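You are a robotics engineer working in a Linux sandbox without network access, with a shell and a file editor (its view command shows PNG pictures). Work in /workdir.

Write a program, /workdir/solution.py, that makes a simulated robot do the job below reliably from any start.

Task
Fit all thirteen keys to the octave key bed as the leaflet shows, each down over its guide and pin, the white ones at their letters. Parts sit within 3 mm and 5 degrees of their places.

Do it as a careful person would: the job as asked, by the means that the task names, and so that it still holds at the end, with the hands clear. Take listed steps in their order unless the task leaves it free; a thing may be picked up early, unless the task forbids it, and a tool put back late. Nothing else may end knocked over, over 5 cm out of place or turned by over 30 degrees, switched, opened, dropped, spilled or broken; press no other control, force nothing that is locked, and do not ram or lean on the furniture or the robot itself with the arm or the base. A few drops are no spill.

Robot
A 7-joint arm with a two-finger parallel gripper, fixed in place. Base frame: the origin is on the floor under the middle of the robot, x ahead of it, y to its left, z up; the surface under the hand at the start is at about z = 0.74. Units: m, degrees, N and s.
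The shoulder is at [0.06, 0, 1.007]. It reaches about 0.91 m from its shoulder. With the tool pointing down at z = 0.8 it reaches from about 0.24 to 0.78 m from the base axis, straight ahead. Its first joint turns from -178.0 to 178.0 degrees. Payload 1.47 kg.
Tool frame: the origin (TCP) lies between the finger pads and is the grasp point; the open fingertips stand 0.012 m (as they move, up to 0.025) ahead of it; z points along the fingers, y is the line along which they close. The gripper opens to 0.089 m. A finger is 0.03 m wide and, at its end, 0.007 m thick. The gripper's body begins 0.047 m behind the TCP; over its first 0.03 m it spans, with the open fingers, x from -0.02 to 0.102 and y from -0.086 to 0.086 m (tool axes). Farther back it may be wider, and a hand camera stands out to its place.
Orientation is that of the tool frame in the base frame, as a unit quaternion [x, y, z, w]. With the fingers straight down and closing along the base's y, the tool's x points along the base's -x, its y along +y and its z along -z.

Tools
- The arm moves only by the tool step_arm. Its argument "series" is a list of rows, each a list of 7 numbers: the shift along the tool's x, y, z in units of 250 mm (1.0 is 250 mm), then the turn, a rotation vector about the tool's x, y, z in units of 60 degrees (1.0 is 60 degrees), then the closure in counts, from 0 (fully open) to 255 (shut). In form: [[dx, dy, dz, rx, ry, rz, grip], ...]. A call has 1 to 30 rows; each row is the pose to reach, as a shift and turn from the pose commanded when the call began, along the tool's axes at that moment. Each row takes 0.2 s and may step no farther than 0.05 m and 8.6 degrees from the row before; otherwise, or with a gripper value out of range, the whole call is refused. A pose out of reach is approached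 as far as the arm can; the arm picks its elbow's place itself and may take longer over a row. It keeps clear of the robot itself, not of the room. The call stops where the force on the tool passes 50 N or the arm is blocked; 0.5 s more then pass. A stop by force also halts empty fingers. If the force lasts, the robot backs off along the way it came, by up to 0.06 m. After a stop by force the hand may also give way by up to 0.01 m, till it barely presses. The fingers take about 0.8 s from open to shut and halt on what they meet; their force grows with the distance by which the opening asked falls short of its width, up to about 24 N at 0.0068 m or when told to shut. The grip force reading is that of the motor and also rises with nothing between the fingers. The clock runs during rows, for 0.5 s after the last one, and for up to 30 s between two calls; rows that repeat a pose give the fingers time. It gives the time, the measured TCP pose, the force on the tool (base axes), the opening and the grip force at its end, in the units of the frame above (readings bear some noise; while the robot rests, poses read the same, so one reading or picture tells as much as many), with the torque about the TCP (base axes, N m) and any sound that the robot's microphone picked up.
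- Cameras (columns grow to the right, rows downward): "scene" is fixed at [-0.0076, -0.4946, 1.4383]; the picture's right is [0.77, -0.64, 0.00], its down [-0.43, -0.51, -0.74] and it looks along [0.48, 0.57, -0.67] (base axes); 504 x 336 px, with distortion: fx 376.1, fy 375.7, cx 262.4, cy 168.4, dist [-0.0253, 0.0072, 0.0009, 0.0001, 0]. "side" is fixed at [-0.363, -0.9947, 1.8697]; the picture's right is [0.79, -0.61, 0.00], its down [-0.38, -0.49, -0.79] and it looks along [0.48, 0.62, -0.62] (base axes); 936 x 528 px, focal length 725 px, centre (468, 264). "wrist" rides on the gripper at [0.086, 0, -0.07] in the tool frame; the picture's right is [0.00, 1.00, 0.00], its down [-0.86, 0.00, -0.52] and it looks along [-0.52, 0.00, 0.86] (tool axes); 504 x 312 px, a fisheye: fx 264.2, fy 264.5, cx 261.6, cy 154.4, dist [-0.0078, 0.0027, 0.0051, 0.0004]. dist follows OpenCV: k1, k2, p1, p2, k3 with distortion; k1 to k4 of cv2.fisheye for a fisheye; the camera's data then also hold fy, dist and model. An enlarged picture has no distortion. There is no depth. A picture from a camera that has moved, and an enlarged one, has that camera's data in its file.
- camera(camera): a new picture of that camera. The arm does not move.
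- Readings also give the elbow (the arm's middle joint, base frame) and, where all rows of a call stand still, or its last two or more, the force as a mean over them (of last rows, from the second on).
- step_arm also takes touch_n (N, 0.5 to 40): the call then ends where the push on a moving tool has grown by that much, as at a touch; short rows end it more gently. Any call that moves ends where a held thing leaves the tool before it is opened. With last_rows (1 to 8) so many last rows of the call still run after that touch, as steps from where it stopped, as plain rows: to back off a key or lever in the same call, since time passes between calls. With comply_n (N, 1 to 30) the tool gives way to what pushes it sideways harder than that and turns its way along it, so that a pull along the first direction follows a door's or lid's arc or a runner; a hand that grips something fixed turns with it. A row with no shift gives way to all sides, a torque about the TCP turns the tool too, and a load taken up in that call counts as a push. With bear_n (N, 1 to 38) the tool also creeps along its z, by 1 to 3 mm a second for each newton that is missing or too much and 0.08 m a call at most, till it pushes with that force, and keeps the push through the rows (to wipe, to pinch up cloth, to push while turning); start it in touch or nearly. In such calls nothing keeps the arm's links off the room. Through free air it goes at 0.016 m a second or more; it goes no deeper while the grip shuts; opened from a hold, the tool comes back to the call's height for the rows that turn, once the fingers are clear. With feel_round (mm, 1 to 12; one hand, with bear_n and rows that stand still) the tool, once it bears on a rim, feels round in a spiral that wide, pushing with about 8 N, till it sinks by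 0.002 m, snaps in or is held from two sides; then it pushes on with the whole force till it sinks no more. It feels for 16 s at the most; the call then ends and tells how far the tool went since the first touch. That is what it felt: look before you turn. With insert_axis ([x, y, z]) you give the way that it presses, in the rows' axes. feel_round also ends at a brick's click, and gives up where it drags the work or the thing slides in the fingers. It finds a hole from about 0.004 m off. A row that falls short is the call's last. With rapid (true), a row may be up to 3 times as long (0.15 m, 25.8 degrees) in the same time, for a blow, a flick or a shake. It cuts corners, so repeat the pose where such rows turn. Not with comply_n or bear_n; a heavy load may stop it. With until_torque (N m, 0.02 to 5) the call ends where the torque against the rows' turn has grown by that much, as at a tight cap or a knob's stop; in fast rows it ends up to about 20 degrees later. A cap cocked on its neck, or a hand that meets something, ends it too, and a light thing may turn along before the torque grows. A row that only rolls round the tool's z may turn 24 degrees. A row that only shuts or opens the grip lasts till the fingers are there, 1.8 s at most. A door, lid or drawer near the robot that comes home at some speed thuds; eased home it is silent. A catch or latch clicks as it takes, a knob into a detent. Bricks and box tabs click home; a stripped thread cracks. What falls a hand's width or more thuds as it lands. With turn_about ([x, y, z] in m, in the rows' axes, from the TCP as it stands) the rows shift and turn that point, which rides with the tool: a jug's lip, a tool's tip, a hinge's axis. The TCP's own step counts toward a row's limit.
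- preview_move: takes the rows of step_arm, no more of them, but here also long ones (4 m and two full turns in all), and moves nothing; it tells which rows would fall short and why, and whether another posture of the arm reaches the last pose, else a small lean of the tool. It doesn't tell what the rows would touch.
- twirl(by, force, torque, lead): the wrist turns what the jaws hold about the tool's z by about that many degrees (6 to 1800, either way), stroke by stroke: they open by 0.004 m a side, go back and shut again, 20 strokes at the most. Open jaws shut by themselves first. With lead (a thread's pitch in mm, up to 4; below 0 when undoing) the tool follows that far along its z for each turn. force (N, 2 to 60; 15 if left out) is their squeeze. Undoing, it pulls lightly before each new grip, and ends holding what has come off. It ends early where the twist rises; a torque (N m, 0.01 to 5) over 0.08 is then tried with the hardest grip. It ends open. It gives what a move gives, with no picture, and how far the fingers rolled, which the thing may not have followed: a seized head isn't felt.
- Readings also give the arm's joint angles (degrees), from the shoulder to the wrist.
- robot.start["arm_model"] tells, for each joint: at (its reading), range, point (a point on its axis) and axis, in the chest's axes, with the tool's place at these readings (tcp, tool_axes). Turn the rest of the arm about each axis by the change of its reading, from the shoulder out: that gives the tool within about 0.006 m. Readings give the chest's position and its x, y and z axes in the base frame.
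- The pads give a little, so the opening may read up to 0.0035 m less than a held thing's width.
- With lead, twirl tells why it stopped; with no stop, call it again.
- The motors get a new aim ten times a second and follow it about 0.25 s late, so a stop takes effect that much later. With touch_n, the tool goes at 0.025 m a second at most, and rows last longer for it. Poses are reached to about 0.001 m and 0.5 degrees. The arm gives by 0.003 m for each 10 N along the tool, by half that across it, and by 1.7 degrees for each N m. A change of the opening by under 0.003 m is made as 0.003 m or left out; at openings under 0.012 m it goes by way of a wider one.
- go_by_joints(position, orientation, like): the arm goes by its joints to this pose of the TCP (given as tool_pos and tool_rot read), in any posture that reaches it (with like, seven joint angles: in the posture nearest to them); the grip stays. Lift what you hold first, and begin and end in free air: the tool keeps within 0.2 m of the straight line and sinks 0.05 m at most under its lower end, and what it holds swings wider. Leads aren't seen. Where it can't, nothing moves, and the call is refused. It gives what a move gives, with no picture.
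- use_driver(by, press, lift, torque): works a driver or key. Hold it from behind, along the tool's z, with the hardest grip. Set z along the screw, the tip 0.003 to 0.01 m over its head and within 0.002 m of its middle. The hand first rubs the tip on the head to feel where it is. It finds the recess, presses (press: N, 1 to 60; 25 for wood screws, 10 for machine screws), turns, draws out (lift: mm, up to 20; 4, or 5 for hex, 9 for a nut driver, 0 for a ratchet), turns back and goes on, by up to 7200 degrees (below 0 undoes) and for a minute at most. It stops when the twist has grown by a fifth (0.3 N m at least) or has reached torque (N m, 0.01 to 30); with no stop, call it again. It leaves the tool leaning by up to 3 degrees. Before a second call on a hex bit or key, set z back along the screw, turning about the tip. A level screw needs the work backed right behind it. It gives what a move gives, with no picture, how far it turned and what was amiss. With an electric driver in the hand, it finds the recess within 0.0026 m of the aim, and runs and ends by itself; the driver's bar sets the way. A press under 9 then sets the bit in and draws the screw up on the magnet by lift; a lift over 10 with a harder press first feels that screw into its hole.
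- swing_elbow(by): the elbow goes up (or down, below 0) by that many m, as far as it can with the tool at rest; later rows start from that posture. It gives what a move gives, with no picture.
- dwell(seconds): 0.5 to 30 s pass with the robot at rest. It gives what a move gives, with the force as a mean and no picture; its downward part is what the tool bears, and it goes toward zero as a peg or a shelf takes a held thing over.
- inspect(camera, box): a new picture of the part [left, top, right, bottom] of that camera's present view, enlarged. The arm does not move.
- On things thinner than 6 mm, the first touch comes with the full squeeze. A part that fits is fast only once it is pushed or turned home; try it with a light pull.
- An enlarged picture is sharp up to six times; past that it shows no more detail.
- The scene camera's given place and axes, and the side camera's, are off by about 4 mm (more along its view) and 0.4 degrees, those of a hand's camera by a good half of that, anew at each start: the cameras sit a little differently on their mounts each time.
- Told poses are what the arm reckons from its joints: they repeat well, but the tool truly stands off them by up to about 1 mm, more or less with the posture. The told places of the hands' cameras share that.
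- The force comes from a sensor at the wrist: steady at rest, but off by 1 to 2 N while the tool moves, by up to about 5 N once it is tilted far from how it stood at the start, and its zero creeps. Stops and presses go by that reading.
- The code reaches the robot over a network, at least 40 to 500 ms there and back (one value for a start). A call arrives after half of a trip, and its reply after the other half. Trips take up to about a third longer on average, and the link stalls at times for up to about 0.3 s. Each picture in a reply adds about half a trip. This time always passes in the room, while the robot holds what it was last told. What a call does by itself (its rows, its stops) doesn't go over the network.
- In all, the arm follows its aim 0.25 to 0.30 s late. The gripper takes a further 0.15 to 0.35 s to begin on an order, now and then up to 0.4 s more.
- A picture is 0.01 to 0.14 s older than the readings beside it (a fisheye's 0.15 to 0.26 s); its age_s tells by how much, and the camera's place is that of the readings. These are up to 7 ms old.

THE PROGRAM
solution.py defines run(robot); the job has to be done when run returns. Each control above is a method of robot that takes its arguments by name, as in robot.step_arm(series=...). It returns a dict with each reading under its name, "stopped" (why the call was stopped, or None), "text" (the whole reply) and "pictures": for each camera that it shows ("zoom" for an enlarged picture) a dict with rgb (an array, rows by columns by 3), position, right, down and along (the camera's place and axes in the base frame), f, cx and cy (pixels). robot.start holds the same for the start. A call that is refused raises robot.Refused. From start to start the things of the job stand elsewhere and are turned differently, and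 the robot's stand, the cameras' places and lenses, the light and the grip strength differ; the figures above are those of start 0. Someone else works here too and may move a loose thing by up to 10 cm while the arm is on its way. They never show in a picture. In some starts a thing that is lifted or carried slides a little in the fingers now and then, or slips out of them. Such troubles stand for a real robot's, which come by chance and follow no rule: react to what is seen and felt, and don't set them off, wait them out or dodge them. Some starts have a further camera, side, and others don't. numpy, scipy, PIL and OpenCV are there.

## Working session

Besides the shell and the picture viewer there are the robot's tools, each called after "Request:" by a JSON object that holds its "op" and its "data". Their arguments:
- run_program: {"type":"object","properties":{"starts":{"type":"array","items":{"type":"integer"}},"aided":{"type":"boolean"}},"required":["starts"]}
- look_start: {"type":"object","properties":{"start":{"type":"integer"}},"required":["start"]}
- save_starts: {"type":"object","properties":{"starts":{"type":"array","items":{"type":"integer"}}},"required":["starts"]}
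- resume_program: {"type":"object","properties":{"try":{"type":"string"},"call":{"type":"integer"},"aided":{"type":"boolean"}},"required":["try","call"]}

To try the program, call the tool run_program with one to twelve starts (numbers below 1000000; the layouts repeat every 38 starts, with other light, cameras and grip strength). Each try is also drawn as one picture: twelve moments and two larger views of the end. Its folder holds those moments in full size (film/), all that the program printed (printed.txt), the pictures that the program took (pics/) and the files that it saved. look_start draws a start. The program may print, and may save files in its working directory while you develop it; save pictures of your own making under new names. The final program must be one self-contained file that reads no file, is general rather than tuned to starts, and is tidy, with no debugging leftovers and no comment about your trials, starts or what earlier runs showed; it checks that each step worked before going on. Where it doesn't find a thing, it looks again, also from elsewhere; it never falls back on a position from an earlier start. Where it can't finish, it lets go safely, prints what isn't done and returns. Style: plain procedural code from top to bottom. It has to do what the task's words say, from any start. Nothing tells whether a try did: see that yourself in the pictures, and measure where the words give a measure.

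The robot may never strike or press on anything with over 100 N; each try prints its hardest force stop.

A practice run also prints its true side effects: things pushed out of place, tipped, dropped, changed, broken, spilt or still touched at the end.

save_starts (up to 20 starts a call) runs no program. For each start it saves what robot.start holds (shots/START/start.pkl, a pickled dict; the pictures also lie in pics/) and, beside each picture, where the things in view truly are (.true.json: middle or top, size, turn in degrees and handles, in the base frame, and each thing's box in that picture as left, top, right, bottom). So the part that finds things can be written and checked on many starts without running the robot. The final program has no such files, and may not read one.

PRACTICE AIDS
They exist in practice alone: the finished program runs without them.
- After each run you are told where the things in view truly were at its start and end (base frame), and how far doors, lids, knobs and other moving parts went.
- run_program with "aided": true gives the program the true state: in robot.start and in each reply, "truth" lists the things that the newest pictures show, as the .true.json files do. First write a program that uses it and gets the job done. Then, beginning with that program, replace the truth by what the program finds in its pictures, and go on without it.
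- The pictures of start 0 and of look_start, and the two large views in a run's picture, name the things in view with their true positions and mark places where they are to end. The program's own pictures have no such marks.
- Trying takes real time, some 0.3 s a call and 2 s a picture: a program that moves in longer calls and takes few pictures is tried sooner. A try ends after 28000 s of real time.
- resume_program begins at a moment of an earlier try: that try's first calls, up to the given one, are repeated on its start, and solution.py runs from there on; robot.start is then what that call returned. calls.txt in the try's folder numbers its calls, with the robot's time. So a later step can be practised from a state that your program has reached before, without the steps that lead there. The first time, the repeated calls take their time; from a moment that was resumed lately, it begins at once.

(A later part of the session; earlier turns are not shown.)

```bash
cd /workdir && cat src/p3_arm.py src/p4_survey.py
```

```text
# ---------------------------------------------------------------- moving the arm

def call(control, **arguments):
    world["calls"] = world.get("calls", 0) + 1  #DBG
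    try:
        reply = getattr(world["robot"], control)(**arguments)
    except world["robot"].Refused as refusal:
        raise Trouble(f"{control} was refused: {refusal}") from refusal
    if "tool_pos" in reply:
        world["reading"] = reply
    return reply


def tool_now():
    pose = shift(*np.array(world["reading"]["tool_pos"]) * 1000)
    pose[:3, :3] = Rotation.from_quat(world["reading"]["tool_rot"]).as_matrix()
    return pose


def between(start, end, share):
    return start @ twist(untwist(inv(start) @ end) * share)


def follow(path, rest=1, **options):
    """Send the tool through these poses; returns whether it went all the way."""
    path = list(path) + [path[-1]] * rest
    for first in range(0, len(path), 30):
        part, start = path[first:first + 30], world["aim"]
        rows = [untwist(inv(start) @ pose) / (250, 250, 250, 60, 60, 60) for pose in part]
        reply = call("step_arm", series=[[*map(float, row), world["closure"]] for row in rows], **options)
        miss = untwist(inv(part[-1]) @ tool_now())
        log("follow", len(part), options, "miss", miss, "q", reply["joint angles"], "F", reply["contact_force"], reply["ft_torque"], "op", reply["opening"], reply["stopped"] or "", level=1 if reply["stopped"] or norm(miss) > 2 else 2)  #DBG
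        if set(reply) - _LOG["keys"]: log("TEXT", {k: reply[k] for k in set(reply) - _LOG["keys"]})  #DBG
        arrived = not reply["stopped"] and norm(miss[:3]) < 6 and norm(miss[3:]) < 3
        world["aim"] = part[-1] if arrived else tool_now()
        if "as much as was asked" in (reply["stopped"] or ""):
            way = (part[-1] - start)[:3, 3]
            world["aim"] = between(start, part[-1], (tool_now() - start)[:3, 3] @ way / (way @ way + 1e-9))
        if world["held"] and (opening_now() < 6 or "left the" in (reply["stopped"] or "")):
            back = (start - tool_now())[:3, 3]
            place = shift(*back * min(0.5, 40 / (norm(back) + 1))) @ tool_now() @ world["held"]["pose"]
            world["lost"], world["held"] = {"model": world["held"]["model"], "pose": place, "fell": True}, None
            raise Trouble("the key slipped out of the fingers")
        if not arrived:
            return False
    return True


def straight(goal, step=45.0, rest=1, **options):
    way = untwist(inv(world["aim"]) @ goal)
    count = int(max(norm(way[:3]) / step, norm(way[3:]) / 8)) + 1
    return follow([between(world["aim"], goal, (i + 1) / count) for i in range(count)], rest, **options)


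def set_opening(opening):
    world["closure"] = int(np.clip(round((FULL_OPENING - opening) / 0.348), 0, 255))


def move_fingers(opening):
    set_opening(opening)
    follow([world["aim"]], 2)


def to_polar(pose):
    """Radius and azimuth about the shoulder, height, two angles of lean, and the spin about the tool's axis."""
    offset = pose[:3, 3] - SHOULDER
    local = turn("z", -heading(offset)) @ pose @ turn("x", 180)
    lean = np.array([-local[1, 2], local[0, 2]])
    lean *= np.degrees(np.arctan2(norm(lean), local[2, 2])) / (norm(lean) + 1e-12)
    spin = heading((twist(np.r_[0, 0, 0, -lean, 0]) @ local)[:, 0])
    return np.r_[norm(offset[:2]), heading(offset), pose[2, 3], lean, spin]


def from_polar(polar):
    radius, azimuth, height, lean_x, lean_y, spin = polar
    return (shift(*SHOULDER[:2]) @ turn("z", azimuth) @ shift(radius, 0, height)
            @ twist((0, 0, 0, lean_x, lean_y, 0)) @ turn("z", spin) @ turn("x", 180))


def wrist_of(pose):
    """The wrist's centre, from the shoulder."""
    back = pose[:3, 3] - WRIST_BACK * pose[:3, 2] - SHOULDER
    across = back - (back @ pose[:3, 2]) * pose[:3, 2]
    return back - WRIST_SIDE * across / (norm(across) + 1e-9)


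def elbow_of(wrist):
    span = norm(wrist)
    along = min((span ** 2 + UPPER_ARM ** 2 - (ARM_SPAN - UPPER_ARM) ** 2) / (2 * span), UPPER_ARM)
    up = (0, 0, span ** 2) - wrist * wrist[2]
    return wrist * along / span + up / norm(up) * np.sqrt(max(UPPER_ARM ** 2 - along ** 2, 0))


def in_reach(pose, spare=12.0):
    """Whether the arm gets there, with the hand well bent against the forearm so that the wrist need not flip."""
    wrist = wrist_of(pose)
    if not (115 < norm(wrist) < ARM_SPAN - spare and norm(wrist[:2]) > 90 and norm((pose[:3, 3] - SHOULDER)[:2]) > 150):
        return False
    outward = wrist[:2] / norm(wrist[:2])
    forearm, hand = (heading((way[:2] @ outward, way[2])) for way in (wrist - elbow_of(wrist), pose[:3, 2]))
    return forearm - hand > 20 + 0.65 * spare


def forearm_points(pose):
    wrist = wrist_of(pose)
    return SHOULDER + np.linspace(wrist, elbow_of(wrist), 8)


def tall_things():
    leaflet = [] if world["leaflet"] is None else [placed_at(world["leaflet"], LEAFLET["solids"])]
    return joined(leaflet + ([] if world["wall"] is None else [world["wall"]]))


def room_for(pose, points, solids):
    """The least gap between the hand's points and the solids or the table; wall and leaflet count 12 mm nearer."""
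    points, tall = apply(pose, points), tall_things()
    low = points[points[:, 2] < world["table"] + 175]
    return min(gap(low, solids).min(initial=99), points[:, 2].min() - world["table"] - world["headroom"],
               gap(points, tall).min() - 12, gap(forearm_points(pose), tall).min() - 55)


def carried_points():
    points = hand_points(FULL_OPENING - 0.348 * world["closure"] if not world["held"] else opening_now())
    if world["held"]:
        points = np.vstack([points, apply(world["held"]["pose"], world["held"]["model"]["skin"])])
    return points


def polar_path(corners):
    path = []
    for start, end in zip(corners, corners[1:]):
        change = end - start
        length = norm((change[0], np.radians(change[1]) * max(start[0], end[0]), change[2]))
        angle = max(abs(change[1] + change[5]), abs(change[1]) / 2) + norm(change[3:5])
        count = int(max(length / 42, angle / 7.5)) + 1
        if length + angle > 0.01:
            path += [from_polar(start + change * (i + 1) / count) for i in range(count)]
    return path


def tool_at(joints):
    arm = world["arm"]
    pose = np.eye(4)
    for angle, point, axis in zip(np.subtract(joints, arm["at"]), 1000 * np.array(arm["point"]), np.array(arm["axis"])):
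        pose = pose @ shift(*point) @ twist(np.r_[0, 0, 0, angle * axis]) @ shift(*-point)
    tool = shift(*1000 * np.array(arm["tcp"]))
    tool[:3, :3] = np.transpose(arm["tool_axes"])
    return shift(z=SHOULDER[2]) @ pose @ tool


def mend_posture():
    """Bring the elbow back over the arm when it has wandered to a side, as far as the hand has room meanwhile."""
    joints, aim = np.array(world["reading"]["joint angles"]), world["aim"]
    if abs(joints[2]) < 25:
        return
    postures, here = [joints], tool_at(joints)
    for swivel in np.linspace(joints[2], 0, int(abs(joints[2]) / 6) + 2)[1:]:
        others = least_squares(lambda rest: untwist(inv(here) @ tool_at(np.insert(rest, 2, swivel))) * (1, 1, 1, 4, 4, 4),
                               np.delete(postures[-1], 2))
        if others.cost < 1 and abs(others.x[-1]) < 165:
            postures.append(np.insert(others.x, 2, swivel))
    points, solids = carried_points(), things(thin=True)
    for posture in postures[:2:-1]:
        way = [aim @ inv(here) @ tool_at(joints + share * (posture - joints)) for share in (0.25, 0.5, 0.75)]
        if min(room_for(pose, points, solids) - 0.3 * norm((pose - aim)[:3, 3]) for pose in way) > 15:
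            try:
                call("go_by_joints", position=(aim[:3, 3] / 1000).tolist(), like=posture.tolist(),
                     orientation=Rotation.from_matrix(aim[:3, :3]).as_quat().tolist())
                log("posture", joints, posture, world["reading"]["joint angles"], "dev", norm((way[1] - aim)[:3, 3]), untwist(inv(aim) @ tool_now()), world["reading"]["stopped"])  #DBG
                return
            except Trouble as refusal:
                log("NOTE refused", refusal)  #DBG
                return


def travel(goal):
    """Go to a pose in free air, round the leaflet and along the wall, without winding the wrist up."""
    mend_posture()
    start, end = to_polar(world["aim"]), to_polar(goal)
    wrist_turn = -world["reading"]["joint angles"][6]
    start[5] = wrist_turn + wrap(start[5] - wrist_turn)
    nearest = start[5] + wrap(end[5] - start[5])
    if abs(nearest) < 188 and abs(nearest - start[5]) < 45:
        end[5] = nearest
    points, solids = carried_points(), things(thin=True)
    needed = min(12.0, room_for(world["aim"], points, solids) - 1, room_for(goal, points, solids) - 1)
    routes = [[start, end]]
    for rise, pull in itertools.product((0, 40, 120), (0, 70, 160, 280)):
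        corners = [start.copy(), start.copy(), end.copy(), end.copy()]
        for corner in corners:
            corner[2] = max(start[2], end[2]) + rise
        for corner in corners[1:3]:
            corner[0] = min(corner[0], max(max(start[0], end[0]) - pull, 300))
        routes += [[start, *corners, end], [start, *corners[1:3], end]]
    for route in routes:
        path = polar_path(route) or [goal]
        if all(in_reach(pose, 4) and room_for(pose, points, solids) >= needed for pose in path[:-1]):
            break
    else:
        raise Trouble("no free way for the hand")
    log("travel", to_polar(goal), len(route), len(path))  #DBG
    if not follow(path, 2) and (world["reading"]["stopped"] or norm((tool_now() - goal)[:3, 3]) > 25 or not straight(goal, rest=3)):
        raise Trouble("the arm did not get where it was sent")
    log("  miss", untwist(inv(goal) @ tool_now()), world["reading"]["joint angles"])  #DBG
    world["aim"] = between(world["aim"], tool_now(), 0.3)


def rise(height):
    """Go straight up, or as nearly so as the arm's reach allows."""
    goal = shift(z=height) @ world["aim"]
    while not in_reach(goal, 5) and to_polar(goal)[0] > 400:
        goal = from_polar(to_polar(goal) - (3, 0, 0, 0, 0, 0))
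    straight(goal, 25)


# ---------------------------------------------------------------- looking

def hand_view(picture):
    """The tool's readings are noisy, so the camera's told place on the hand is a mean over the pictures."""
    world["mounts"].append(untwist(inv(tool_now()) @ told_pose(picture)))
    if len(world["mounts"]) < 25:
        world["mount"] = twist(np.mean(world["mounts"], 0))
    return make_view(picture)


def wide_look():
    return hand_view(call("camera", camera="wrist")["pictures"]["wrist"])


def close_look(points=None):
    """An enlarged picture of the hand camera: of these points, or of the middle of its view."""
    lens = world["lens"]
    size = np.array(lens["rgb"].shape[1::-1])
    low, high = np.array([lens["cx"] - 127, 2]), np.array([lens["cx"] + 127, 250])
    if points is not None:
        spots = project(lens, apply(inv(tool_now() @ world["mount"] @ world["eye"]), points))
        low, high = np.clip(spots.min(0) - 8, (60, 0), size - 120), np.clip(spots.max(0) + 8, 120, size - (60, 0))
    corners = [int(value) for value in (*low, *np.maximum(high, low + 40))]
    return hand_view(call("inspect", camera="wrist", box=corners)["pictures"]["zoom"])


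def viewpoint(target, distance, spin=0.0, pitch=31.0, roll=0.0):
    """A free pose that has the target a little over the middle of the picture, as near the wish as can be."""
    points, solids = carried_points(), things(thin=True)
    azimuth = heading(target - SHOULDER)
    changes = grid((0, -30, 30, -60, 60, -90, 90), (0, -15, 15, -30, 30), (0, -15, 15, -30, 30), (0, -40, 40))
    for change in sorted(changes, key=lambda change: norm(change * (0.4, 1, 1, 0.4))):
        pose = (shift(*target) @ turn("z", azimuth + spin + change[0]) @ turn("x", 180 + roll + change[2])
                @ turn("y", pitch + change[1]))
        sight = (pose @ world["mount"] @ turn("x", 7))[:3, 2]
        pose = shift(*(-sight * (distance + change[3]))) @ pose @ shift(*-world["mount"][:3, 3])
        if (in_reach(pose, 20) and norm(wrist_of(pose)) > 220 and norm(wrist_of(pose)[:2]) > 150
                and abs(to_polar(pose)[5]) < 160 and room_for(pose, points, solids) > 25):
            return pose
    return None


def look_from(target, distance, spin=0.0, pitch=31.0, roll=0.0):
    """Bring the camera to a viewpoint, if there is one that it can get to."""
    pose = viewpoint(np.array(target, float), distance, spin, pitch, roll)
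    if pose is None:
        return False
    try:
        travel(pose)
    except Trouble as trouble:
        log("look_from", trouble)  #DBG
        return False
    return True


# ---------------------------------------------------------------- getting to know the table

def locate_bed():
    """Find the felt in the scene picture, or else with the hand camera, and then the bed from above."""
    hints = [felt_place(make_view(world["robot"].start["pictures"]["scene"], False))]
    for azimuth in (None, 20, -15, 55):
        if azimuth is not None and look_from(apply(turn("z", azimuth), (430, 0, world["table"])), 480):
            hints = [felt_place(wide_look())]
        if hints[0] is None or not look_from(hints[0], 440):
            continue
        view = close_look()
        world["bed"] = find_bed(view, hints[0], 40)
        keep("bed", view, [(BED, world["bed"], joined([]))] if world["bed"] is not None else [])  #DBG
        if world["bed"] is not None:
            return
    raise Trouble("the key bed was not found")


def locate_leaflet_and_wall():
    """Until the leaflet is found, the hand stays higher than its top."""
    frame, views = table_frame(), []
    for ahead, aside in ((190, -150), (190, 110), (260, 0), (90, 0)):
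        place = apply(frame, (ahead, aside, 0))
        if look_from(place, 500, wrap(heading(frame[:, 0]) - heading(place - SHOULDER)), 42):
            views.append(wide_look())
        if len(views) > 1:
            world["leaflet"], world["wall"] = find_leaflet(views), find_wall(views)
        if world["leaflet"] is not None:
            break
    world["headroom"] = 0.0
    for view in views: keep("leaflet", view, [(LEAFLET, world["leaflet"], joined([]))] if world["leaflet"] is not None else [])  #DBG
    log("leaflet", world["leaflet"] is not None and untwist(world["leaflet"] @ shift(0, 96.5)), "wall", world["wall"] is not None and world["wall"][0, 2])  #DBG


def calibrate():
    """Find how the hand camera truly sits, and the table's height, from pictures of the bed."""
    sightings = []
    for spin, pitch, roll in ((0, 52, 0), (-75, 5, 0), (-30, 25, 24), (0, 5, 0), (30, 25, -24), (75, 5, 0), (100, 35, 0)):
        if not look_from(world["bed"][:3, 3] + (0, 0, 25), 290, spin, pitch, roll):
            continue
        view = close_look(apply(world["bed"], BED["corners"]))
        pose, support = fit_bed(view, world["bed"], 12)
        pose, support, count = refine(view, BED, pose, (5, 5, 5, 2, 2, 2), joined([]), (2, 1.5, 1.25, 1.25))
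        log("calibration view", support, count, untwist(inv(world["bed"]) @ pose))  #DBG
        keep("calib", view, [(BED, pose, joined([]))])  #DBG
        if support > 0.7 and count > 150:
            sightings.append((view["told"], apply(inv(view["camera"]) @ pose, BED["corners"])))
    if len(sightings) < 4:
        raise Trouble("the key bed was not seen well enough")

    def bed_at(values):
        return world["bed"] @ twist(values[6:])

    def misses(values):
        corners = apply(bed_at(values), BED["corners"])
        seen = [apply(told @ twist(values[:6]), points) - corners for told, points in sightings]
        return np.r_[np.ravel(seen) / 0.5, values[:6] / (4, 4, 4, 0.4, 0.4, 0.4)]

    values = least_squares(misses, np.zeros(12), loss="soft_l1").x
    log("eye", values[:6], "bed", untwist(bed_at(values)), "rms", 0.5 * np.sqrt(np.mean(misses(values)[:-6].reshape(-1, 24) ** 2, 1)))  #DBG
    world["eye"], world["bed"], world["doubt"] = twist(values[:6]), bed_at(values), 0.5
    world["table"] = world["bed"][2, 3]


def refind_bed():
    """Find the bed anew, after it was not where it had been."""
    pose = find_bed(close_look(), world["bed"][:3, 3], 120) if look_from(world["bed"][:3, 3], 440) else None
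    if pose is None:
        raise Trouble("the key bed was not found")
    world["bed"] = pose
    if look_from(pose[:3, 3], 290):
        world["bed"] = fit_bed(close_look(), pose, 6)[0]
    world["bed_lost"] = False


def forget(key):
    world["loose"] = [other for other in world["loose"] if other is not key]


def is_gone(view, key):
    """Whether the picture shows all of the key's place, and no key there."""
    corners, solids = apply(key["pose"], key["model"]["corners"]), things(key)
    if not in_frame(view["lens"], pixels(view, corners)).all() or blocked(
            corners, view["camera"][:3, 3], joined([view["hand"], view["held"]])).any():
        return False
    _, support, count = refine(view, key["model"], key["pose"], (2, 2, 2, 1, 1, 1), solids, (5, 3, 2, 1.5, 1.25))
    log("gone?", key["model"]["name"], support, count, level=2 if support > 0.6 else 1)  #DBG
    return count > 60 and support < 0.4


def overlap(key, other):
    return gap(apply(key["pose"], key["model"]["skin"] * (0.5, 1, 0.7) + (0, 0, 2)),
               placed_at(other["pose"], other["model"]["solids"])).min() < -0.5 or norm(
        (key["pose"] - other["pose"])[:3, 3]) < 8


def note_keys(view):
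    """Bring the list of loose keys up to date with this picture."""
    world["loose"] = [key for key in world["loose"] if not is_gone(view, key)]
    taken = [thing["model"] for thing in world["fitted"] + [world["held"]] if thing]
    found, odd = keys_in(view)
    found = [key for key in found if key["model"] is SHARP or not any(key["model"] is model for model in taken)]
    keep("keys", view, [(key["model"], key["pose"], joined([])) for key in found])  #DBG
    for key in found:
        rivals = [old for old in world["loose"] if overlap(key, old) or old["model"] is key["model"] is not SHARP]
        if not any(overlap(key, old) and (old["round"] == world["round"] or not is_upright(old["pose"]))
                   and old["score"] > key["score"] for old in rivals):
            for old in rivals:
                forget(old)
            world["loose"].append(key | {"round": world["round"]})
    world["ground"] += [key["pose"][:2, 3] for key in found if key["model"] is not SHARP]
    world["odd"] += odd
    log("keys", [(k["model"]["name"], round(k["score"], 2), *np.round(k["pose"][:2, 3]).astype(int).tolist(), round(heading(k["pose"][:, 0]))) for k in found])  #DBG


def keys_missing():
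    """How many of the keys that are not yet fitted or held have not been seen."""
    known = [thing["model"] for thing in world["loose"] + world["fitted"] + [world["held"]] if thing]
    return (sum(not any(model is white for model in known) for white in WHITES)
            + max(0, len(SHARP_X) - sum(model is SHARP for model in known)))


def look_over(place):
    set_opening(FULL_OPENING)
    if look_from(place, 400, wrap(heading(table_frame()[:, 0]) - heading(place - SHOULDER))):
        note_keys(close_look())


def survey(at_least=0):
    """Look over the table, place by place, until all keys are accounted for."""
    world["round"], world["odd"] = world["round"] + 1, []
    places = [(-130, -230), (140, -240), (140, 240), (-130, 230), (-190, 0), (270, 300), (270, -300),
              (0, -330), (0, 330), (110, 0), (-270, -180), (-270, 180)]
    for count, place in enumerate(apply(table_frame(), np.c_[places, np.zeros(len(places))])):
        if (count < at_least or keys_missing()) and norm((place - SHOULDER)[:2]) > 170:
            look_over(place)


def seat_at(model, pose):
    """The next seat to be filled, if this key sits in it."""
    seat = next((seat for seat in SEATS if not is_fitted(seat)), None)
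    if seat and seat["model"] is model:
        off = apply(inv(world["bed"] @ seat["pose"]) @ pose, model["corners"]) - model["corners"]
        if abs(off[:, :2]).max() < 3 and off[:, 2].max() < 9:
            return seat
    return None


def is_fitted(seat):
    return any(seat is other for other in world["fitted"])


def look_round(model, place):
    """Look at a place from several sides for a key that lies there in any way; returns whether it was found."""
    set_opening(FULL_OPENING)
    hunches = [world["bed"] @ seat["pose"] for seat in SEATS if seat["model"] is model and not is_fitted(seat)][:1]
    for last in (False, True):
        place = np.r_[place[:2], world["table"] + 20]
        views = [close_look() for pitch, roll in ((45, 0), (25, 28), (0, 0), (25, -28))
                 if look_from(place, 330, 0, pitch, roll)]
        score, pose = find_fallen(views, model, hunches)
        for view in views: keep("fallen", view, [(model, pose, things())] if pose is not None else [])  #DBG
        log("NOTE look round", model["name"], len(views), score, pose is not None and untwist(pose))  #DBG
        if score < (0.55 if last else 0.4):
            return False
        if last or (score > 0.7 and norm((pose[:3, 3] - place)[:2]) < 70):
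            break
        place, hunches = pose[:3, 3], hunches + [pose]
    low = apply(pose, model["corners"])[:, 2].min() - world["table"]
    if abs(low) < 4 and pose[2, 2] > 0.995:
        pose = on_table(*pose[:2, 3], heading(pose[:, 0]))
    if seat_at(model, pose):
        world["fitted"].append(seat_at(model, pose))
    else:
        world["loose"].append({"model": model, "pose": pose, "score": 1.0, "round": world["round"]})
    return True


def look_for(lost):
    """Find a key that is not where it was: first nearby, then all over the table."""
    model, place = lost["model"], np.r_[lost["pose"][:2, 3], world["table"]]
    world["round"] += 1
    if not lost.get("fell"):
        look_over(place)
        if not keys_missing():
            return
    if look_round(model, place):
        return
    survey()
    odd = [spot for light, spot in world["odd"] if light == (model is not SHARP)
           and on_known_table(spot[None], 120)[0] and gap(spot[None], things())[0] > 12]
    seen = [place]
    for spot in sorted(odd + [world["bed"][:3, 3]], key=lambda spot: norm(spot - place)):
        if keys_missing() and len(seen) < 6 and min(norm(spot - other) for other in seen) > 60:
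            look_round(model, spot)
            seen.append(spot)
```

```bash
cd /workdir && cat src/p5_pick.py
```

```text
# ---------------------------------------------------------------- picking a key up

def grip_pose(model, along, depth, face=0, flip=0, pitch=0, lean=0):
    """The tool's pose in the key's frame, and the key's width between the fingers.

    The hand comes from above the key, or from the face that is turned so far from its top; the fingertips
    reach that deep past the face. Without a flip, the camera is on the side of the tail.
    """
    left, right = (-5.75, 5.75) if model is SHARP else (-11.3, 11.3) if along < -15 else TAILS[model["white"]]
    height = SHARP_HEIGHT if model is SHARP else KEY_HEIGHT
    width, thickness = (height, right - left) if face % 180 else (right - left, height)
    pose = (shift((left + right) / 2, along, height / 2) @ turn("y", face) @ shift(z=thickness / 2 - depth)
            @ turn("z", 90 + flip) @ turn("x", 180) @ turn("y", pitch) @ turn("x", lean) @ shift(z=-tip_depth(width)))
    return pose, width


def next_grip(model, rest):
    """How a key that rests in this way is best taken: for its seat, to lay it upright, or to stand it on end."""
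    if rest == UPRIGHT:
        return grip_pose(model, *((-18, 18) if model is SHARP else (-48, 8)))[0]
    return grip_pose(model, 15, 8 if rest == ON_END else -2, 90 * (rest - 1), 180, 40)[0]


@functools.lru_cache(maxsize=None)
def grips(sharp):
    """The ways to take a key, the best first: (cost, how it can then be set down, the arguments of grip_pose)."""
    ways = []
    for face in (0, 90, 180, 270):
        places = ({-18: 0, -27: 1, -8: 1, 3: 3, 15: 12, -36: 12} if sharp else
                  {-48: 0, -54: 1, -60: 2, -36: 12, -8: 12, 15: 13, 38: 16, 58: 20})
        if face:
            places = {3: 0, 15: 1, -12: 2, -30: 6} if sharp else {-8: 0, 15: 1, 38: 4, -48: 6, 58: 10}
        depths = (18, 12, 6) if sharp and face % 180 == 0 else (8, 3, -2)
        for along, depth, flip, pitch, lean in itertools.product(places, depths, (0, 180), range(-50, 51, 10), range(-28, 29, 7)):
            bite = depth + 15 * abs(np.sin(np.radians(pitch)))
            rest = UPRIGHT if not face else ON_END if (pitch if flip else -pitch) >= 40 else 1 + face // 90
            cost = (places[along] + 10 * (flip > 0) + (pitch != 0) * 8 + abs(pitch) / 3 + (lean != 0) * 10
                    + abs(lean) * 1.2 + 1.2 * (depths[0] - depth) + 60 * min(rest, 2))
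            if bite > 5.5:
                ways.append((cost, rest, along, depth, face, flip, pitch, lean))
    return sorted(ways)


def can_rest(model, grip, width, rest):
    """Whether a key that is gripped so can be set down in that way, with the hand above the table."""
    tool = resting(model, rest) @ grip
    return tool[2, 2] < -0.57 and apply(tool, hand_points(width))[:, 2].min() > 0.5


def spin_is_fine(pose):
    """A stretched arm cannot make up with its elbow for the wrist's dead angle."""
    return abs(to_polar(pose)[5]) < 166 or (norm(wrist_of(pose)) < 590 and pose[2, 2] < -0.95)


def plan_grip(key, limit=999, without=None):
    """The best grip that is in reach and has room: (cost, tool pose in the key's frame, width, opening), or None."""
    solids, model, best = things(without or key, thin=True), key["model"], None
    for cost, rest, *way in grips(model is SHARP):
        if cost >= (best[0] if best else limit):
            break
        grip, width = grip_pose(model, *way)
        pose, lean = key["pose"] @ grip, abs(way[-1])
        tips = apply(pose, grid((-15, 15), (-width / 2 - 5, width / 2 + 5), (tip_depth(width) - 1,)))
        if pose[2, 2] > -0.57 or gap(tips, solids).min() < 0.5 or tips[:, 2].min() < world["table"] + 1:
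            continue
        if not (in_reach(pose) and in_reach(shift(z=60) @ pose, 6) and spin_is_fine(pose)
                and can_rest(model, grip_pose(model, *way[:-1])[0], width, rest)
                and gap(apply(grip, BODY_POINTS), model["solids"]).min() > 6):
            continue
        for slack, penalty in ((5.0, 0), (3.5, 1), (2.2, 6)):
            opening = width / np.cos(np.radians(lean)) + 2 * slack + lean / 7
            points = hand_points(opening)
            if (not best or cost + penalty < best[0]) and all(
                    room_for(shift(z=height) @ pose, points, solids) > slack / 2.5 for height in (0, 12, 30, 60)):
                best = cost + penalty, grip, width, opening
    return best


def clear_height(key, pose):
    """How far over a grip pose the fingers are well above the key."""
    top = apply(key["pose"], key["model"]["corners"])[:, 2].max()
    return max(42.0, top + 16 - apply(pose, hand_points(30))[:, 2].min())


def pose_over(pose, height, points):
    """A free pose that far over a grip pose, drawn in as much as reach and room demand."""
    solids = things(thin=True)
    for pull in sorted(range(-60, 130, 6), key=abs):
        over = from_polar(to_polar(pose) + (-pull, 0, height, 0, 0, 0))
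        if in_reach(over, 8) and room_for(over, points, solids) > 3:
            return over
    raise Trouble("no room over the key")


def lose(key, reason, fell=False):
    forget(key)
    world["lost"] = key | {"fell": fell or not is_upright(key["pose"])}
    raise Trouble(reason)


def confirm(key):
    """Look at the key from where the hand is; returns whether it still lies, and points, as was thought."""
    model, solids = key["model"], things(key)
    view = close_look(apply(key["pose"], model["corners"] * (2.5, 1.2, 1)))
    if is_upright(key["pose"]):
        fits = [fit_key(view, model, key["pose"] @ turn("z", way), 18, solids, False)
                for way in ((0, 180) if model is SHARP else (0,))]
        fits = [(pose, score, hole_seen(view, model, pose)) for pose, score in fits]
        pose, score, hole = max(fits, key=lambda fit: fit[1] + 0.5 * fit[2])
        log("confirm", model["name"], [np.round(fit[1:], 2) for fit in fits], untwist(inv(key["pose"]) @ pose))  #DBG
        found = score > 0.55 and score + 0.5 * hole > 0.88
    else:
        pose, _ = search(view, model, key["pose"], grid(*[spread(3, 1)] * 3, (0,), (0,), (0,)), 1.0, solids)
        pose, score, _ = refine(view, model, pose, (1.5, 1.5, 1.5, 0.7, 0.7, 0.7), solids, (5, 4, 3, 2, 1.5, 1.25))
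        log("confirm fallen", model["name"], score, untwist(inv(key["pose"]) @ pose))  #DBG
        sight = pose[:3, 3] - view["camera"][:3, 3]
        pose = shift(*sight * np.clip((key["pose"][2, 3] - pose[2, 3]) / sight[2], -0.03, 0.03)) @ pose
        found = score > 0.45
    keep("confirm", view, [(model, pose, solids)])  #DBG
    if not found:
        lose(key, "the key is not where it was")
    turned = norm(untwist(inv(key["pose"]) @ pose)[3:])
    key["pose"] = pose
    return turned < 20


def take(key):
    """Grip a loose key and lift it."""
    for _ in range(3):
        plan = plan_grip(key)
        if not plan:
            raise Trouble("no way to grip the key")
        _, grip, width, opening = plan
        log("grip", key["model"]["name"], plan[0], untwist(grip), opening)  #DBG
        set_opening(opening)
        pose = key["pose"] @ grip
        travel(pose_over(pose, max(85.0, clear_height(key, pose)), hand_points(opening)))
        if confirm(key):
            break
    else:
        lose(key, "the key was not seen for sure", True)
    _, grip, width, opening = plan_grip(key, plan[0] + 15) or plan
    pose = key["pose"] @ grip
    set_opening(opening)
    travel(pose_over(pose, clear_height(key, pose), hand_points(opening)))
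    if not straight(shift(z=clear_height(key, pose) - 8) @ pose, rest=0) or not straight(pose, 14, touch_n=3):
        log("touch on the way down", untwist(inv(pose) @ tool_now()))  #DBG
        if norm((tool_now() - pose)[:3, 3]) > 3.5:
            rise(70)
            lose(key, "the fingers met something on the way to the key")
        straight(shift(z=0.8) @ tool_now())
    move_fingers(0)
    log("gripped", opening_now(), width, world["reading"]["gripper_force"], untwist(inv(pose) @ tool_now()))  #DBG
    aslant = 1 - abs(grip[:3, 1]).max()
    if not -2.0 < opening_now() - width < 1.6 + 22 * np.sqrt(aslant):
        move_fingers(opening)
        rise(70)
        lose(key, "the fingers did not close on the key")
    forget(key)
    in_hand = inv(between(world["aim"], tool_now(), 0.6)) @ key["pose"]
    world["held"] = {"model": key["model"], "pose": between_pads(in_hand, grip, width)}
    rise(CARRY_Z)


def pad_frame(in_hand):
    """The key's frame, turned about its length so that x runs from pad to pad and z towards the hand."""
    frames = [turn("y", face) for face in (0, 90, 180, 270)]
    return max(frames, key=lambda frame: abs((in_hand @ frame)[1, 0]) - 0.3 * (in_hand @ frame)[2, 2])


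def between_pads(pose, grip, width):
    """A key's pose in the hand after the pads have centred it and squared it to their faces."""
    tips = apply(grip, (0, 0, tip_depth(width)))
    across, middle = (pose @ pad_frame(pose))[:3, 0], apply(pose, tips)
    square = np.degrees(np.cross(across, (0, np.sign(across[1]), 0)))
    return shift(*middle * (1, 0, 1)) @ twist(np.r_[0, 0, 0, square]) @ shift(*-middle) @ pose


def look_in_hand(view, solids):
    """Fit the held key in this picture and note its pose in the hand; returns the fit's score.

    One picture tells little about depth, so the known depth and pitch are kept unless the key has slid.
    """
    held = world["held"]
    frame = pad_frame(held["pose"])
    model, start = in_frame_of(frame, held["model"]), view["tool"] @ held["pose"] @ frame
    firm, free, reaches = (0.5, 0.7, 0.08, 0.06, 0.2, 0.5), (0.5, 3, 2, 3, 0.2, 0.5), (5, 4, 3, 2, 1.5, 1.25)
    pose, support, count = refine(view, model, start, firm, solids, reaches)
    loose = [refine(view, model, pose, free, solids)]
    log("in hand", model["name"], support, count, untwist(inv(start) @ pose), "free", loose[0][1], untwist(inv(pose) @ loose[0][0]))  #DBG
    if support < max(0.65, loose[0][1] - 0.2) or abs(untwist(inv(start) @ pose)[1]) > 1.0:
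        pivot = apply(inv(held["pose"] @ frame), (0, 0, 20))
        twists = grid(spread(0.6, 0.6), spread(9, 1), spread(5, 1), spread(2, 1), (0,), (0,))
        for angle, drop in itertools.product((0, 4, 8, 13, *range(-4, -45, -4)), (0, 10)):
            guess = start @ shift(*pivot - (0, 0, drop)) @ turn("x", angle) @ shift(*-pivot)
            loose.append(refine(view, model, search(view, model, guess, twists, 0.9, solids)[0], free, solids, reaches))
        pose, support, _ = max(loose, key=lambda fit: fit[1] * min(1, fit[2] / 50)
                               - 0.003 * norm(untwist(inv(start) @ fit[0])))
        log("SLID", support, untwist(inv(start) @ pose))  #DBG
    if support > 0.55:
        held["pose"] = inv(view["tool"]) @ pose @ inv(frame)
        view["held"] = placed_at(pose, model["solids"])
    return support


def look_at_hand():
    return close_look(apply(tool_now(), grid((-22, 90), (-42, 42), (22,))))


def grip_suits_bed():
    """Whether the key sits in the fingers so that it can go into its seat."""
    model = world["held"]["model"]
    tips = inv(world["held"]["pose"]) @ shift(z=tip_depth(opening_now()))
    tilt = np.degrees(np.arccos(np.clip(-tips[2, 2], -1, 1)))
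    along = (-32, 10) if model is SHARP else (-64, -44)
    heights = (7, 18) if model is SHARP else (9, 16)
    return tips[1, 0] > 0 and tilt < 7 and along[0] < tips[1, 3] < along[1] and heights[0] < tips[2, 3] < heights[1]


# ---------------------------------------------------------------- setting a key down, and pushing one free

def free_spot(rest):
    """A pose on the table, among the keys' old places, for the held key to rest in and to be taken from."""
    held = world["held"]
    model, solids = held["model"], things(thin=True)
    centre, here = world["bed"][:3, 3], tool_now()[:3, 3]
    places = grid(spread(360, 20), spread(360, 20), (10,)) + centre
    places = places[on_known_table(places) & (gap(places, solids) > 22)]
    places = [place for place in places if all(norm(place - other) > 90 for other in world["avoid"])]
    places.sort(key=lambda place: norm(place - centre) + 0.3 * norm(place - here) - 2 * min(gap(place[None], solids)[0], 60))
    now, later = hand_points(opening_now() + 10), hand_points(42)
    for margin in (25, 12, 5):
        for place, angle in itertools.product(places, (0, 45, -45, 90, -90, 135, -135, 180)):
            pose = on_table(*place[:2], heading(place - SHOULDER) + angle - 90) @ resting(model, rest)
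            tools = ((pose @ inv(held["pose"]), now), (pose @ next_grip(model, rest), later))
            if not all(in_reach(shift(z=height) @ tool, 20) and to_polar(tool)[0] > 280 and abs(to_polar(tool)[5]) < 145
                       for tool, _ in tools for height in (0, CARRY_Z)):
                continue
            skin = apply(pose, model["skin"])
            if (gap(skin, joined([solids, tall_things()])).min() > margin and on_known_table(skin, 25).all()
                    and all(room_for(shift(z=6) @ tool, points, solids) > 4
                            and room_for(shift(z=80) @ tool, points, solids) > 12 for tool, points in tools)):
                return pose
    return None


def lay_down():
    """Set the held key down on a free place of the table, upright if the grip allows it, and let go of it."""
    held = world["held"]
    model = held["model"]
    for rest in range(len(RESTS)):
        spot = free_spot(rest) if can_rest(model, inv(held["pose"]), opening_now(), rest) else None
        if spot is not None:
            break
    else:
        raise Trouble("no free place to set the key down")
    log("lay down at", rest, untwist(spot))  #DBG
    travel(shift(z=CARRY_Z) @ spot @ inv(held["pose"]))
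    view = look_at_hand()
    look_in_hand(view, things())
    keep("laying", view, [(model, view["tool"] @ held["pose"], joined([]))])  #DBG
    if not can_rest(model, inv(held["pose"]), opening_now(), rest):
        raise Trouble("the key has turned in the fingers")
    straight(shift(z=CARRY_Z - 15) @ spot @ inv(held["pose"]), rest=0)
    straight(shift(z=-9) @ spot @ inv(held["pose"]), 10, touch_n=3 if rest == ON_END else 6)
    off = (tool_now() @ held["pose"] - spot)[:3, 3]
    log("laid", off)  #DBG
    if off[2] > 15:
        world["avoid"].append(spot[:3, 3])
        rise(60)
        raise Trouble("something lies where the key was to be set down")
    world["held"] = None
    move_fingers(opening_now() + 10)
    key = {"model": model, "pose": shift(*off[:2]) @ spot, "score": 1.0, "round": world["round"]}
    world["loose"].append(key)
    rise(max(70.0, clear_height(key, world["aim"])))


def plan_push(key):
    """A push along a wedged key that brings it where it can be gripped: (the tool's first pose, the way), or None."""
    model, solids, points = key["model"], things(key, thin=True), hand_points(0)
    level = on_table(*apply(key["pose"], model["corners"].mean(0))[:2], heading(key["pose"][:, 1]) - 90)
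    skin = apply(key["pose"], model["skin"])
    for length, end in itertools.product(range(30, 171, 20), (-1, 1)):
        way = -end * length * level[:3, 1]
        swept = np.vstack([skin + share * way for share in np.linspace(0.2, 1, 5)])
        if gap(swept, joined([solids, tall_things()])).min() < -1.2 or not on_known_table(swept[-len(skin):], 70).all():
            continue
        if not plan_grip(key | {"pose": shift(*way * (1 - 8 / length)) @ key["pose"]}, 45 + 120 * (not is_upright(key["pose"])), key):
            continue
        face = apply(inv(level), skin)
        face = face[face[:, 1] * end > model["half_length"] - 3]
        middle = (face.min(0) + face.max(0)) / 2
        for aside, spin in itertools.product((0, -4, 4, -8, 8), (0, 180, 90, -90)):
            back = model["half_length"] + (21 if spin % 180 else 12)
            start = (level @ shift(middle[0] + aside, end * back, min(middle[2], 12)) @ turn("z", spin)
                     @ turn("x", 180) @ shift(z=-tip_depth(0)))
            poses = [shift(*share * (way + 6 * way / length)) @ start for share in np.linspace(0, 1, 7)]
            poses += [shift(z=height) @ pose for pose in (poses[0], poses[-1]) for height in (20, 60)]
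            if all(in_reach(pose) and spin_is_fine(pose) and room_for(pose, points, solids) > 1 for pose in poses):
                return start, way + 6 * way / length
    return None


def push_free(key):
    """Push a key that the fingers have no room beside along its length, with the shut fingers."""
    plan = plan_push(key)
    if not plan:
        lose(key, "no way to grip the key", True)
    start, way = plan
    log("NOTE push", untwist(start), way)  #DBG
    set_opening(0)
    travel(pose_over(start, 60, hand_points(0)))
    if straight(start, 14, touch_n=3):
        straight(shift(*way) @ start, 14, touch_n=6)
        straight(shift(*-3 * way / norm(way)) @ world["aim"])
    rise(70)
    forget(key)
    world["lost"] = key | {"pose": shift(*way) @ key["pose"], "fell": not is_upright(key["pose"])}
```

```bash
cd /workdir && cat src/p6_place.py src/p7_run.py src/dbg.py; cat lg.sh sm.sh kp.sh
```

```text
# ---------------------------------------------------------------- fitting a key to the bed

HOVER_Z = FELT_Z + SHARP_HEIGHT + 7
PIN_SEARCH = np.vstack([ring(0, 0, 0, 0.9, 6), ring(0, 0, 0, 1.7, 10)])[:, :2]


def over_seat(job):
    """The tool's pose for the key's underside at the job's height, with its head and tail set aside."""
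    model, (across, along) = job["seat"]["model"], job["tail"]
    angle = np.degrees((job["head"] - across) / (model["hole"][1] - model["pocket"][1]))
    aside = (shift(across, along, job["height"] - FELT_Z) @ shift(*model["hole"]) @ turn("z", angle)
             @ shift(*-model["hole"]))
    return job["bed"] @ job["seat"]["pose"] @ aside @ inv(world["held"]["pose"])


def hole_and_pocket(job, tool):
    """How far the held key's pin hole and guide pocket stand beside their places, and their heights."""
    model = job["seat"]["model"]
    points = np.array([model["hole"], model["pocket"]])
    return apply(inv(job["bed"] @ job["seat"]["pose"]) @ tool @ world["held"]["pose"], points) - points + (0, 0, FELT_Z)


def wrench(job):
    """Force and torque on the tool in the bed's axes, less what they were in free air."""
    axes, reading = job["bed"][:3, :3].T, world["reading"]
    return np.r_[axes @ reading.get("mean force", reading["contact_force"]), axes @ reading["ft_torque"]] - job["zero"]


def move_key(job, touch=None, **changes):
    """Bring the key gently to a new height or offset; returns whether it got there without a touch."""
    job.update(changes)
    arrived = straight(over_seat(job), 2.5, 3, **({"touch_n": touch} if touch else {}))
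    log("   key", job["height"], np.array(job["tail"], float), job["head"], "is", hole_and_pocket(job, tool_now()).ravel(), "W", wrench(job), "" if arrived else "TOUCH")  #DBG
    return arrived


def look_at_seat(job):
    """One picture for both the key in the hand and the bed under it; returns the two fits' scores."""
    view = look_at_hand()
    key_seen = look_in_hand(view, things())
    hole = hole_seen(view, job["seat"]["model"], view["tool"] @ world["held"]["pose"])
    log("hole", hole)  #DBG
    solids = joined([view["held"], things(BED)])
    bed, _ = search(view, BED, world["bed"], level_twists(2, 2, 0, 0.4, 110), 0.4, solids)
    bed, bed_seen, count = refine(view, BED, bed, (1.5, 1.5, 0.3, 0.05, 0.05, 0.15), solids, (3, 2, 1.5, 1.25))
    log("bed from here", bed_seen, count, untwist(inv(world["bed"]) @ bed), "aim", untwist(inv(world["aim"]) @ view["tool"]))  #DBG
    keep("seat", view, [(world["held"]["model"], view["tool"] @ world["held"]["pose"], things()), (BED, bed, solids)])  #DBG
    job["bed"], job["seen"] = bed, hole_and_pocket(job | {"bed": bed}, view["tool"])
    world["aim"] = between(world["aim"], view["tool"], 0.6)
    return key_seen > 0.55 and hole > 0.4, bed_seen > 0.5


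def release_height(job):
    """How low the key's underside can go before the opened fingers would meet its neighbours."""
    points, solids = hand_points(opening_now() + 4), things()
    points = points[points[:, 2] > 14]
    for height in np.arange(FELT_Z + 0.7, GUIDE_Z, 0.5):
        if gap(apply(over_seat(job | {"height": height}), points), solids).min() > 1.0:
            return height
    return GUIDE_Z


def line_up(job, height):
    """Come down to a height over the pin, and nudge the key until it stands as it should."""
    move_key(job, 3, height=height)
    for _ in range(3):
        hole, pocket = hole_and_pocket(job, tool_now())
        if max(norm(hole[:2] - job["tail"]), abs(pocket[0] - job["head"])) < 0.75:
            return
        world["aim"] = between(world["aim"], tool_now(), 0.4)
        move_key(job)


def rests_on_top(job):
    """Whether the key is borne up by more than friction at its sides explains."""
    force = wrench(job)[:3]
    return force[2] - 0.5 * norm(force[:2]) > 0.45


def tail_bears(job):
    """Whether it is the tail that rests on something, rather than the head."""
    _, push, _, torque, _, _ = wrench(job)
    return torque - 0.037 * push > (-0.04 if job["height"] > PIN_Z - 4.5 else 0.09)


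def feel_round(job, tails, heads):
    """While the key rests on the tip of its pin or on an edge, try the next offset; returns whether it came free."""
    push = wrench(job)[:2]
    while rests_on_top(job):
        if not (tails and heads):
            return False
        if tail_bears(job):
            tails.sort(key=lambda tail: 3 * norm(tail) + norm(tail - job["tail"]) - np.clip(push @ tail, -1, 1))
            move_key(job, tail=tails.pop(0))
        else:
            move_key(job, head=heads.pop(0))
    job["tail"] = job["tail"] + np.clip(0.2 * wrench(job)[:2], -0.6, 0.6)
    return True


def lower_key(job):
    """Lower the key step by step over its pin, past its neighbour and over its guide; returns whether it went in."""
    beside = job["seat"]["model"]["white"] not in (None, 0)
    job.update(tail=np.zeros(2), head=0.8 * beside)
    line_up(job, PIN_Z + 5.5)
    job["zero"] = job["zero"] + wrench(job)
    tails, heads = list(PIN_SEARCH), [1.5, 2.2, 0.0] * beside + [0.8, -0.8, 1.5, -1.5]
    for height in np.arange(PIN_Z + 2.6, GUIDE_Z - 3, -2.2):
        if beside and height < GUIDE_Z + 2.5 < job["height"]:
            job["head"], heads = -0.1, [-0.8, 0.7, -1.5, 1.4]
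        move_key(job, height=height)
        if not feel_round(job, tails, heads):
            return False
    move_key(job, 4, height=release_height(job))
    look_at_seat(job)
    log("before letting go", job["seen"].ravel())  #DBG
    return job["seen"][0, 2] < PIN_Z - 7 and job["seen"][1, 2] < GUIDE_Z - 2


def hover(job, height):
    """Hold the key at a height over its seat, and see that it sits well in the fingers and the bed is there."""
    job.update(height=height)
    straight(over_seat(job), 10, 2)
    key_seen, bed_seen = look_at_seat(job)
    if not key_seen or not grip_suits_bed():
        raise Trouble("the key sits badly in the fingers")
    if not bed_seen:
        world["bed_lost"] = True
        raise Trouble("the bed is not where it was")


def seat_key(seat):
    """Put the held key into its seat and let go of it."""
    job = {"seat": seat, "bed": world["bed"], "height": CARRY_Z, "head": 0.0, "tail": np.zeros(2), "zero": np.zeros(6)}
    travel(over_seat(job))
    hover(job, CARRY_Z)
    for _ in range(3):
        hover(job, HOVER_Z)
        if lower_key(job):
            break
    else:
        rise(CARRY_Z - job["height"])
        raise Trouble("the key does not go into its seat")
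    world["held"] = None
    move_fingers(opening_now() + 4.5)
    rise(55)
    world["fitted"].append(seat)


def lift_of(views, seat):
    """How far the key is seen to stand over its seat at its higher end, or None where it is not seen there."""
    model, pose = seat["model"], world["bed"] @ seat["pose"]
    fits = [refine(views, model, pose @ shift(z=lift), (0.8, 0.8, 3, 2, 1, 0.7), things(seat), (5, 4, 3, 2, 1.5, 1.25))
            for lift in (0, 7)]
    fitted, support, count = fits[fits[1][1] > fits[0][1] + 0.08]
    log("seated", seat["name"], [round(fit[1], 2) for fit in fits], count, untwist(inv(pose) @ fitted))  #DBG
    return apply(inv(pose) @ fitted, [model["hole"], model["pocket"]])[:, 2].max() if support > 0.55 else None


def press_down(seat):
    """Press a key that has stuck on its way down with the shut fingers."""
    model = seat["model"]
    pose = world["bed"] @ seat["pose"] @ grip_pose(model, 0 if model is SHARP else -48, 0)[0]
    log("NOTE press", seat["name"])  #DBG
    set_opening(0)
    travel(shift(z=40) @ pose)
    straight(shift(z=-2) @ pose, 8, touch_n=8)
    rise(55)


def unseat(seat):
    world["fitted"] = [other for other in world["fitted"] if other is not seat]
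    world["lost"] = {"model": seat["model"], "pose": world["bed"] @ seat["pose"], "fell": True}
    raise Trouble(f"the key {seat['name']} is not down in its seat")


def check_seat(seat):
    """See that the key under the hand is down in its seat."""
    model = seat["model"]
    for pressed in (False, True):
        view = close_look(apply(world["bed"] @ seat["pose"], model["corners"] * (2.5, 1.15, 1)))
        keep("seated", view, [(model, world["bed"] @ seat["pose"], things(seat))])  #DBG
        lift = lift_of(view, seat)
        if lift is not None and lift < 3 + pressed:
            return
        if lift is None or pressed:
            unseat(seat)
        press_down(seat)


def check_all():
    """Look at the whole row from two sides, and see that every key is down in its seat."""
    set_opening(FULL_OPENING)
    views = []
    for roll in (24, -24):
        if look_from(world["bed"][:3, 3] + (0, 0, 30), 290, 0, 20, roll):
            view = close_look(apply(world["bed"], BED["corners"]))
            bed, support = fit_bed(view, world["bed"], 5)
            log("bed at the end", support, untwist(inv(world["bed"]) @ bed))  #DBG
            if support < 0.5:
                world["bed_lost"] = True
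                raise Trouble("the bed is not where it was")
            view["camera"] = world["bed"] @ inv(bed) @ view["camera"]
            keep("final", view, [(seat["model"], world["bed"] @ seat["pose"], things(seat)) for seat in SEATS])  #DBG
            views.append(view)
    for seat in SEATS:
        lift = lift_of(views, seat)
        if lift is None:
            unseat(seat)
        if lift > 2.5:
            press_down(seat)
            check_seat(seat)


# ---------------------------------------------------------------- the job

def next_key(model):
    """The loose key of this kind that is easiest to take; one that has fallen over comes first."""
    keys = [key for key in world["loose"] if key["model"] is model]
    if not keys:
        world["lost"] = {"model": model, "pose": world["bed"]}
        raise Trouble("the key was not found")
    return min(keys, key=lambda key: (plan_grip(key, 30) or (40,))[0] - 10 * key["score"] + 99 * is_upright(key["pose"]))


def next_step():
    """Do what is due next; returns whether the job is done."""
    waiting = [seat for seat in SEATS if not is_fitted(seat)]
    if world["bed_lost"]:
        refind_bed()
    elif world["held"]:
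        lay_down()
    elif world["lost"]:
        lost, world["lost"] = world["lost"], None
        look_for(lost)
    elif not waiting:
        check_all()
        return True
    else:
        log("=====", waiting[0]["name"])  #DBG
        key = next_key(waiting[0]["model"])
        if not plan_grip(key):
            push_free(key)
            return False
        take(key)
        if grip_suits_bed():
            seat_key(waiting[0])
            check_seat(waiting[0])
    return False


def fit_keys():
    """Go on step by step, for as long as keys keep going in."""
    most, steps, reason = 0, 0, "the key did not come to lie so that it could be fitted"
    while steps < 30:
        try:
            if next_step():
                return
        except Trouble as trouble:
            log("TROUBLE", trouble)  #DBG
            reason, steps = trouble, steps + 1
        most, steps = max(most, len(world["fitted"])), 0 if len(world["fitted"]) > most else steps + 1
    raise Trouble(reason)


def let_go():
    """Set down what is still held and lift the hand clear."""
    for _ in range(3):
        try:
            if world["held"]:
                lay_down()
            rise(40)
            return
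        except Trouble as trouble:
            print("while letting go:", trouble)


def run(robot):
    start = robot.start
    world.update(robot=robot, reading=start, arm=start["arm_model"], lens=start["pictures"]["wrist"], closure=0,
                 eye=np.eye(4), mounts=[], doubt=5.0, table=740.0, headroom=275.0, bed=None, bed_lost=False,
                 leaflet=None, wall=None, loose=[], fitted=[], held=None, lost=None, ground=[], odd=[], avoid=[], round=0)
    world["aim"] = tool_now()
    hand_view(world["lens"])
    try:
        rise(max(0.0, 1120 - tool_now()[2, 3]))
        locate_bed()
        locate_leaflet_and_wall()
        calibrate()
        survey(at_least=4)
        fit_keys()
    except Trouble as trouble:
        print("Stopped:", trouble)
        print("Not fitted:", ", ".join(seat["name"] for seat in SEATS if not is_fitted(seat)) or "none, but not checked")
        let_go()
import os, pickle, time
_LOG = {"f": None, "level": 2, "n": 0, "t0": time.time(), "echo": False, "keys": {'ft_torque', 'gripper_force', 'tool_pos', 'opening', "joints allow a turn about the tool's z of", 'contact_force', 'stopped', 'chest axes', 'text', 'elbow', 'pictures', 't', 'joint angles', 'tool_rot', 'chest position', 'mean force', 'truth'} | {f"stopped in row {i}" for i in range(31)}}
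np.set_printoptions(precision=2, suppress=True, linewidth=200, legacy="1.25")
def log(*a, level=1):
    if level > _LOG["level"]: return
    s = " ".join(f"{x:.2f}" if isinstance(x, (float, np.floating)) else str(x) for x in a)
    if _LOG["echo"]: print(s); return
    if _LOG["f"] is None: _LOG["f"] = open("log.txt", "w")
    r = world.get("reading") or {}
    _LOG["f"].write(f"[{r.get('t')}|{world.get('calls')}] {s}\n"); _LOG["f"].flush()
def overlay(view, items, sc=1.5):
    im = cv2.resize(np.uint8(255*(view["rgb"][:, :, ::-1]/255)**.8), None, fx=sc, fy=sc, interpolation=cv2.INTER_CUBIC)
    for model, pose, solids in items:
        _, spots, normal, mo = seen_edges(view, model, pose, solids)
        if not len(spots): continue
        u = max(1, .38 * pixels_per_mm(mo)); off, w = nearest_edges(view, spots, normal, 1.25 * u); off /= u
        for p, ok in zip((spots + .5) * sc - .5, (abs(off) < .75) & (w > .15)):
            cv2.circle(im, (int(p[0] * 16), int(p[1] * 16)), 14, (0, 255, 0) if ok else (255, 0, 255), -1, cv2.LINE_AA, 4)
    return im
def keep(name, view, items=()):
    _LOG["n"] += 1
    os.makedirs("dbg", exist_ok=True)
    base = f"dbg/{_LOG['n']:03d}_{name.replace(' ', '_')}"
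    cv2.imwrite(base + ".jpg", overlay(view, items))
    slim = {k: v for k, v in view.items() if k not in ("rgb", "log", "smooth", "slopes")}
    state = {k: world.get(k) for k in ("bed", "leaflet", "wall", "eye", "mount", "table", "doubt")}
    state["ground"] = world["ground"]
    state["fitted"] = [s["name"] for s in world["fitted"]]
    state["loose"] = [(k["model"]["name"], k["pose"]) for k in world["loose"]]
    state["held"] = world["held"] and (world["held"]["model"]["name"], world["held"]["pose"])
    state["reading"] = {k: v for k, v in world["reading"].items() if k != "pictures"}
    pickle.dump((slim, [(m.get("name", "bed"), p, s) for m, p, s in items], state), open(base + ".pkl", "wb"))
    log("kept", base)

def restore(path):
    _, _, st = pickle.load(open(path, "rb"))
    models = {x["name"]: x for x in WHITES + [SHARP]}
    world.update({k: st[k] for k in ("bed", "leaflet", "wall", "eye", "mount", "table", "doubt")})
    world["mounts"] = [untwist(st["mount"])] * 30
    world["fitted"] = [s for s in SEATS if s["name"] in st["fitted"]]
    world["loose"] = [{"model": models[n], "pose": p, "score": .9, "round": 0} for n, p in st["loose"]]
    world["ground"] = st.get("ground") or [k["pose"][:2, 3] for k in world["loose"]]
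    world["round"] = 1
#!/bin/bash
# lg.sh RUN [pattern-to-keep]: compact log
grep -v -e '] follow.*op [0-9.]* $' -e '] bar' -e '] kept' -e ']   miss' -e '] travel' -e 'leaflet fit' -e 'calibration view' /workdir/runs/$1/log.txt | sed 's/np.float64//g; s/  */ /g; s/\[ /[/g' | cut -c1-${2:-200}
#!/bin/bash
# sm.sh RUN...: summary of runs
for r in "$@"; do for d in /workdir/runs/$r*; do echo "## $(basename $d) $(tail -1 $d/log.txt | cut -d']' -f1)"; grep -E "TROUBLE|TEXT|lay down at|touch on|look_from|NOTE" $d/log.txt | sed 's/np.float64//g; s/  */ /g; s/\[ /[/g' | cut -c1-${W:-150} | head -${N:-14}; done; done
#!/bin/bash
# kp.sh RUN 'call|call' : kept file stems
grep -h "kept" /workdir/runs/$1/log.txt | grep -E "\|($2)\]" | awk -v r=$1 '{print "runs/"r"/"$3}'
```

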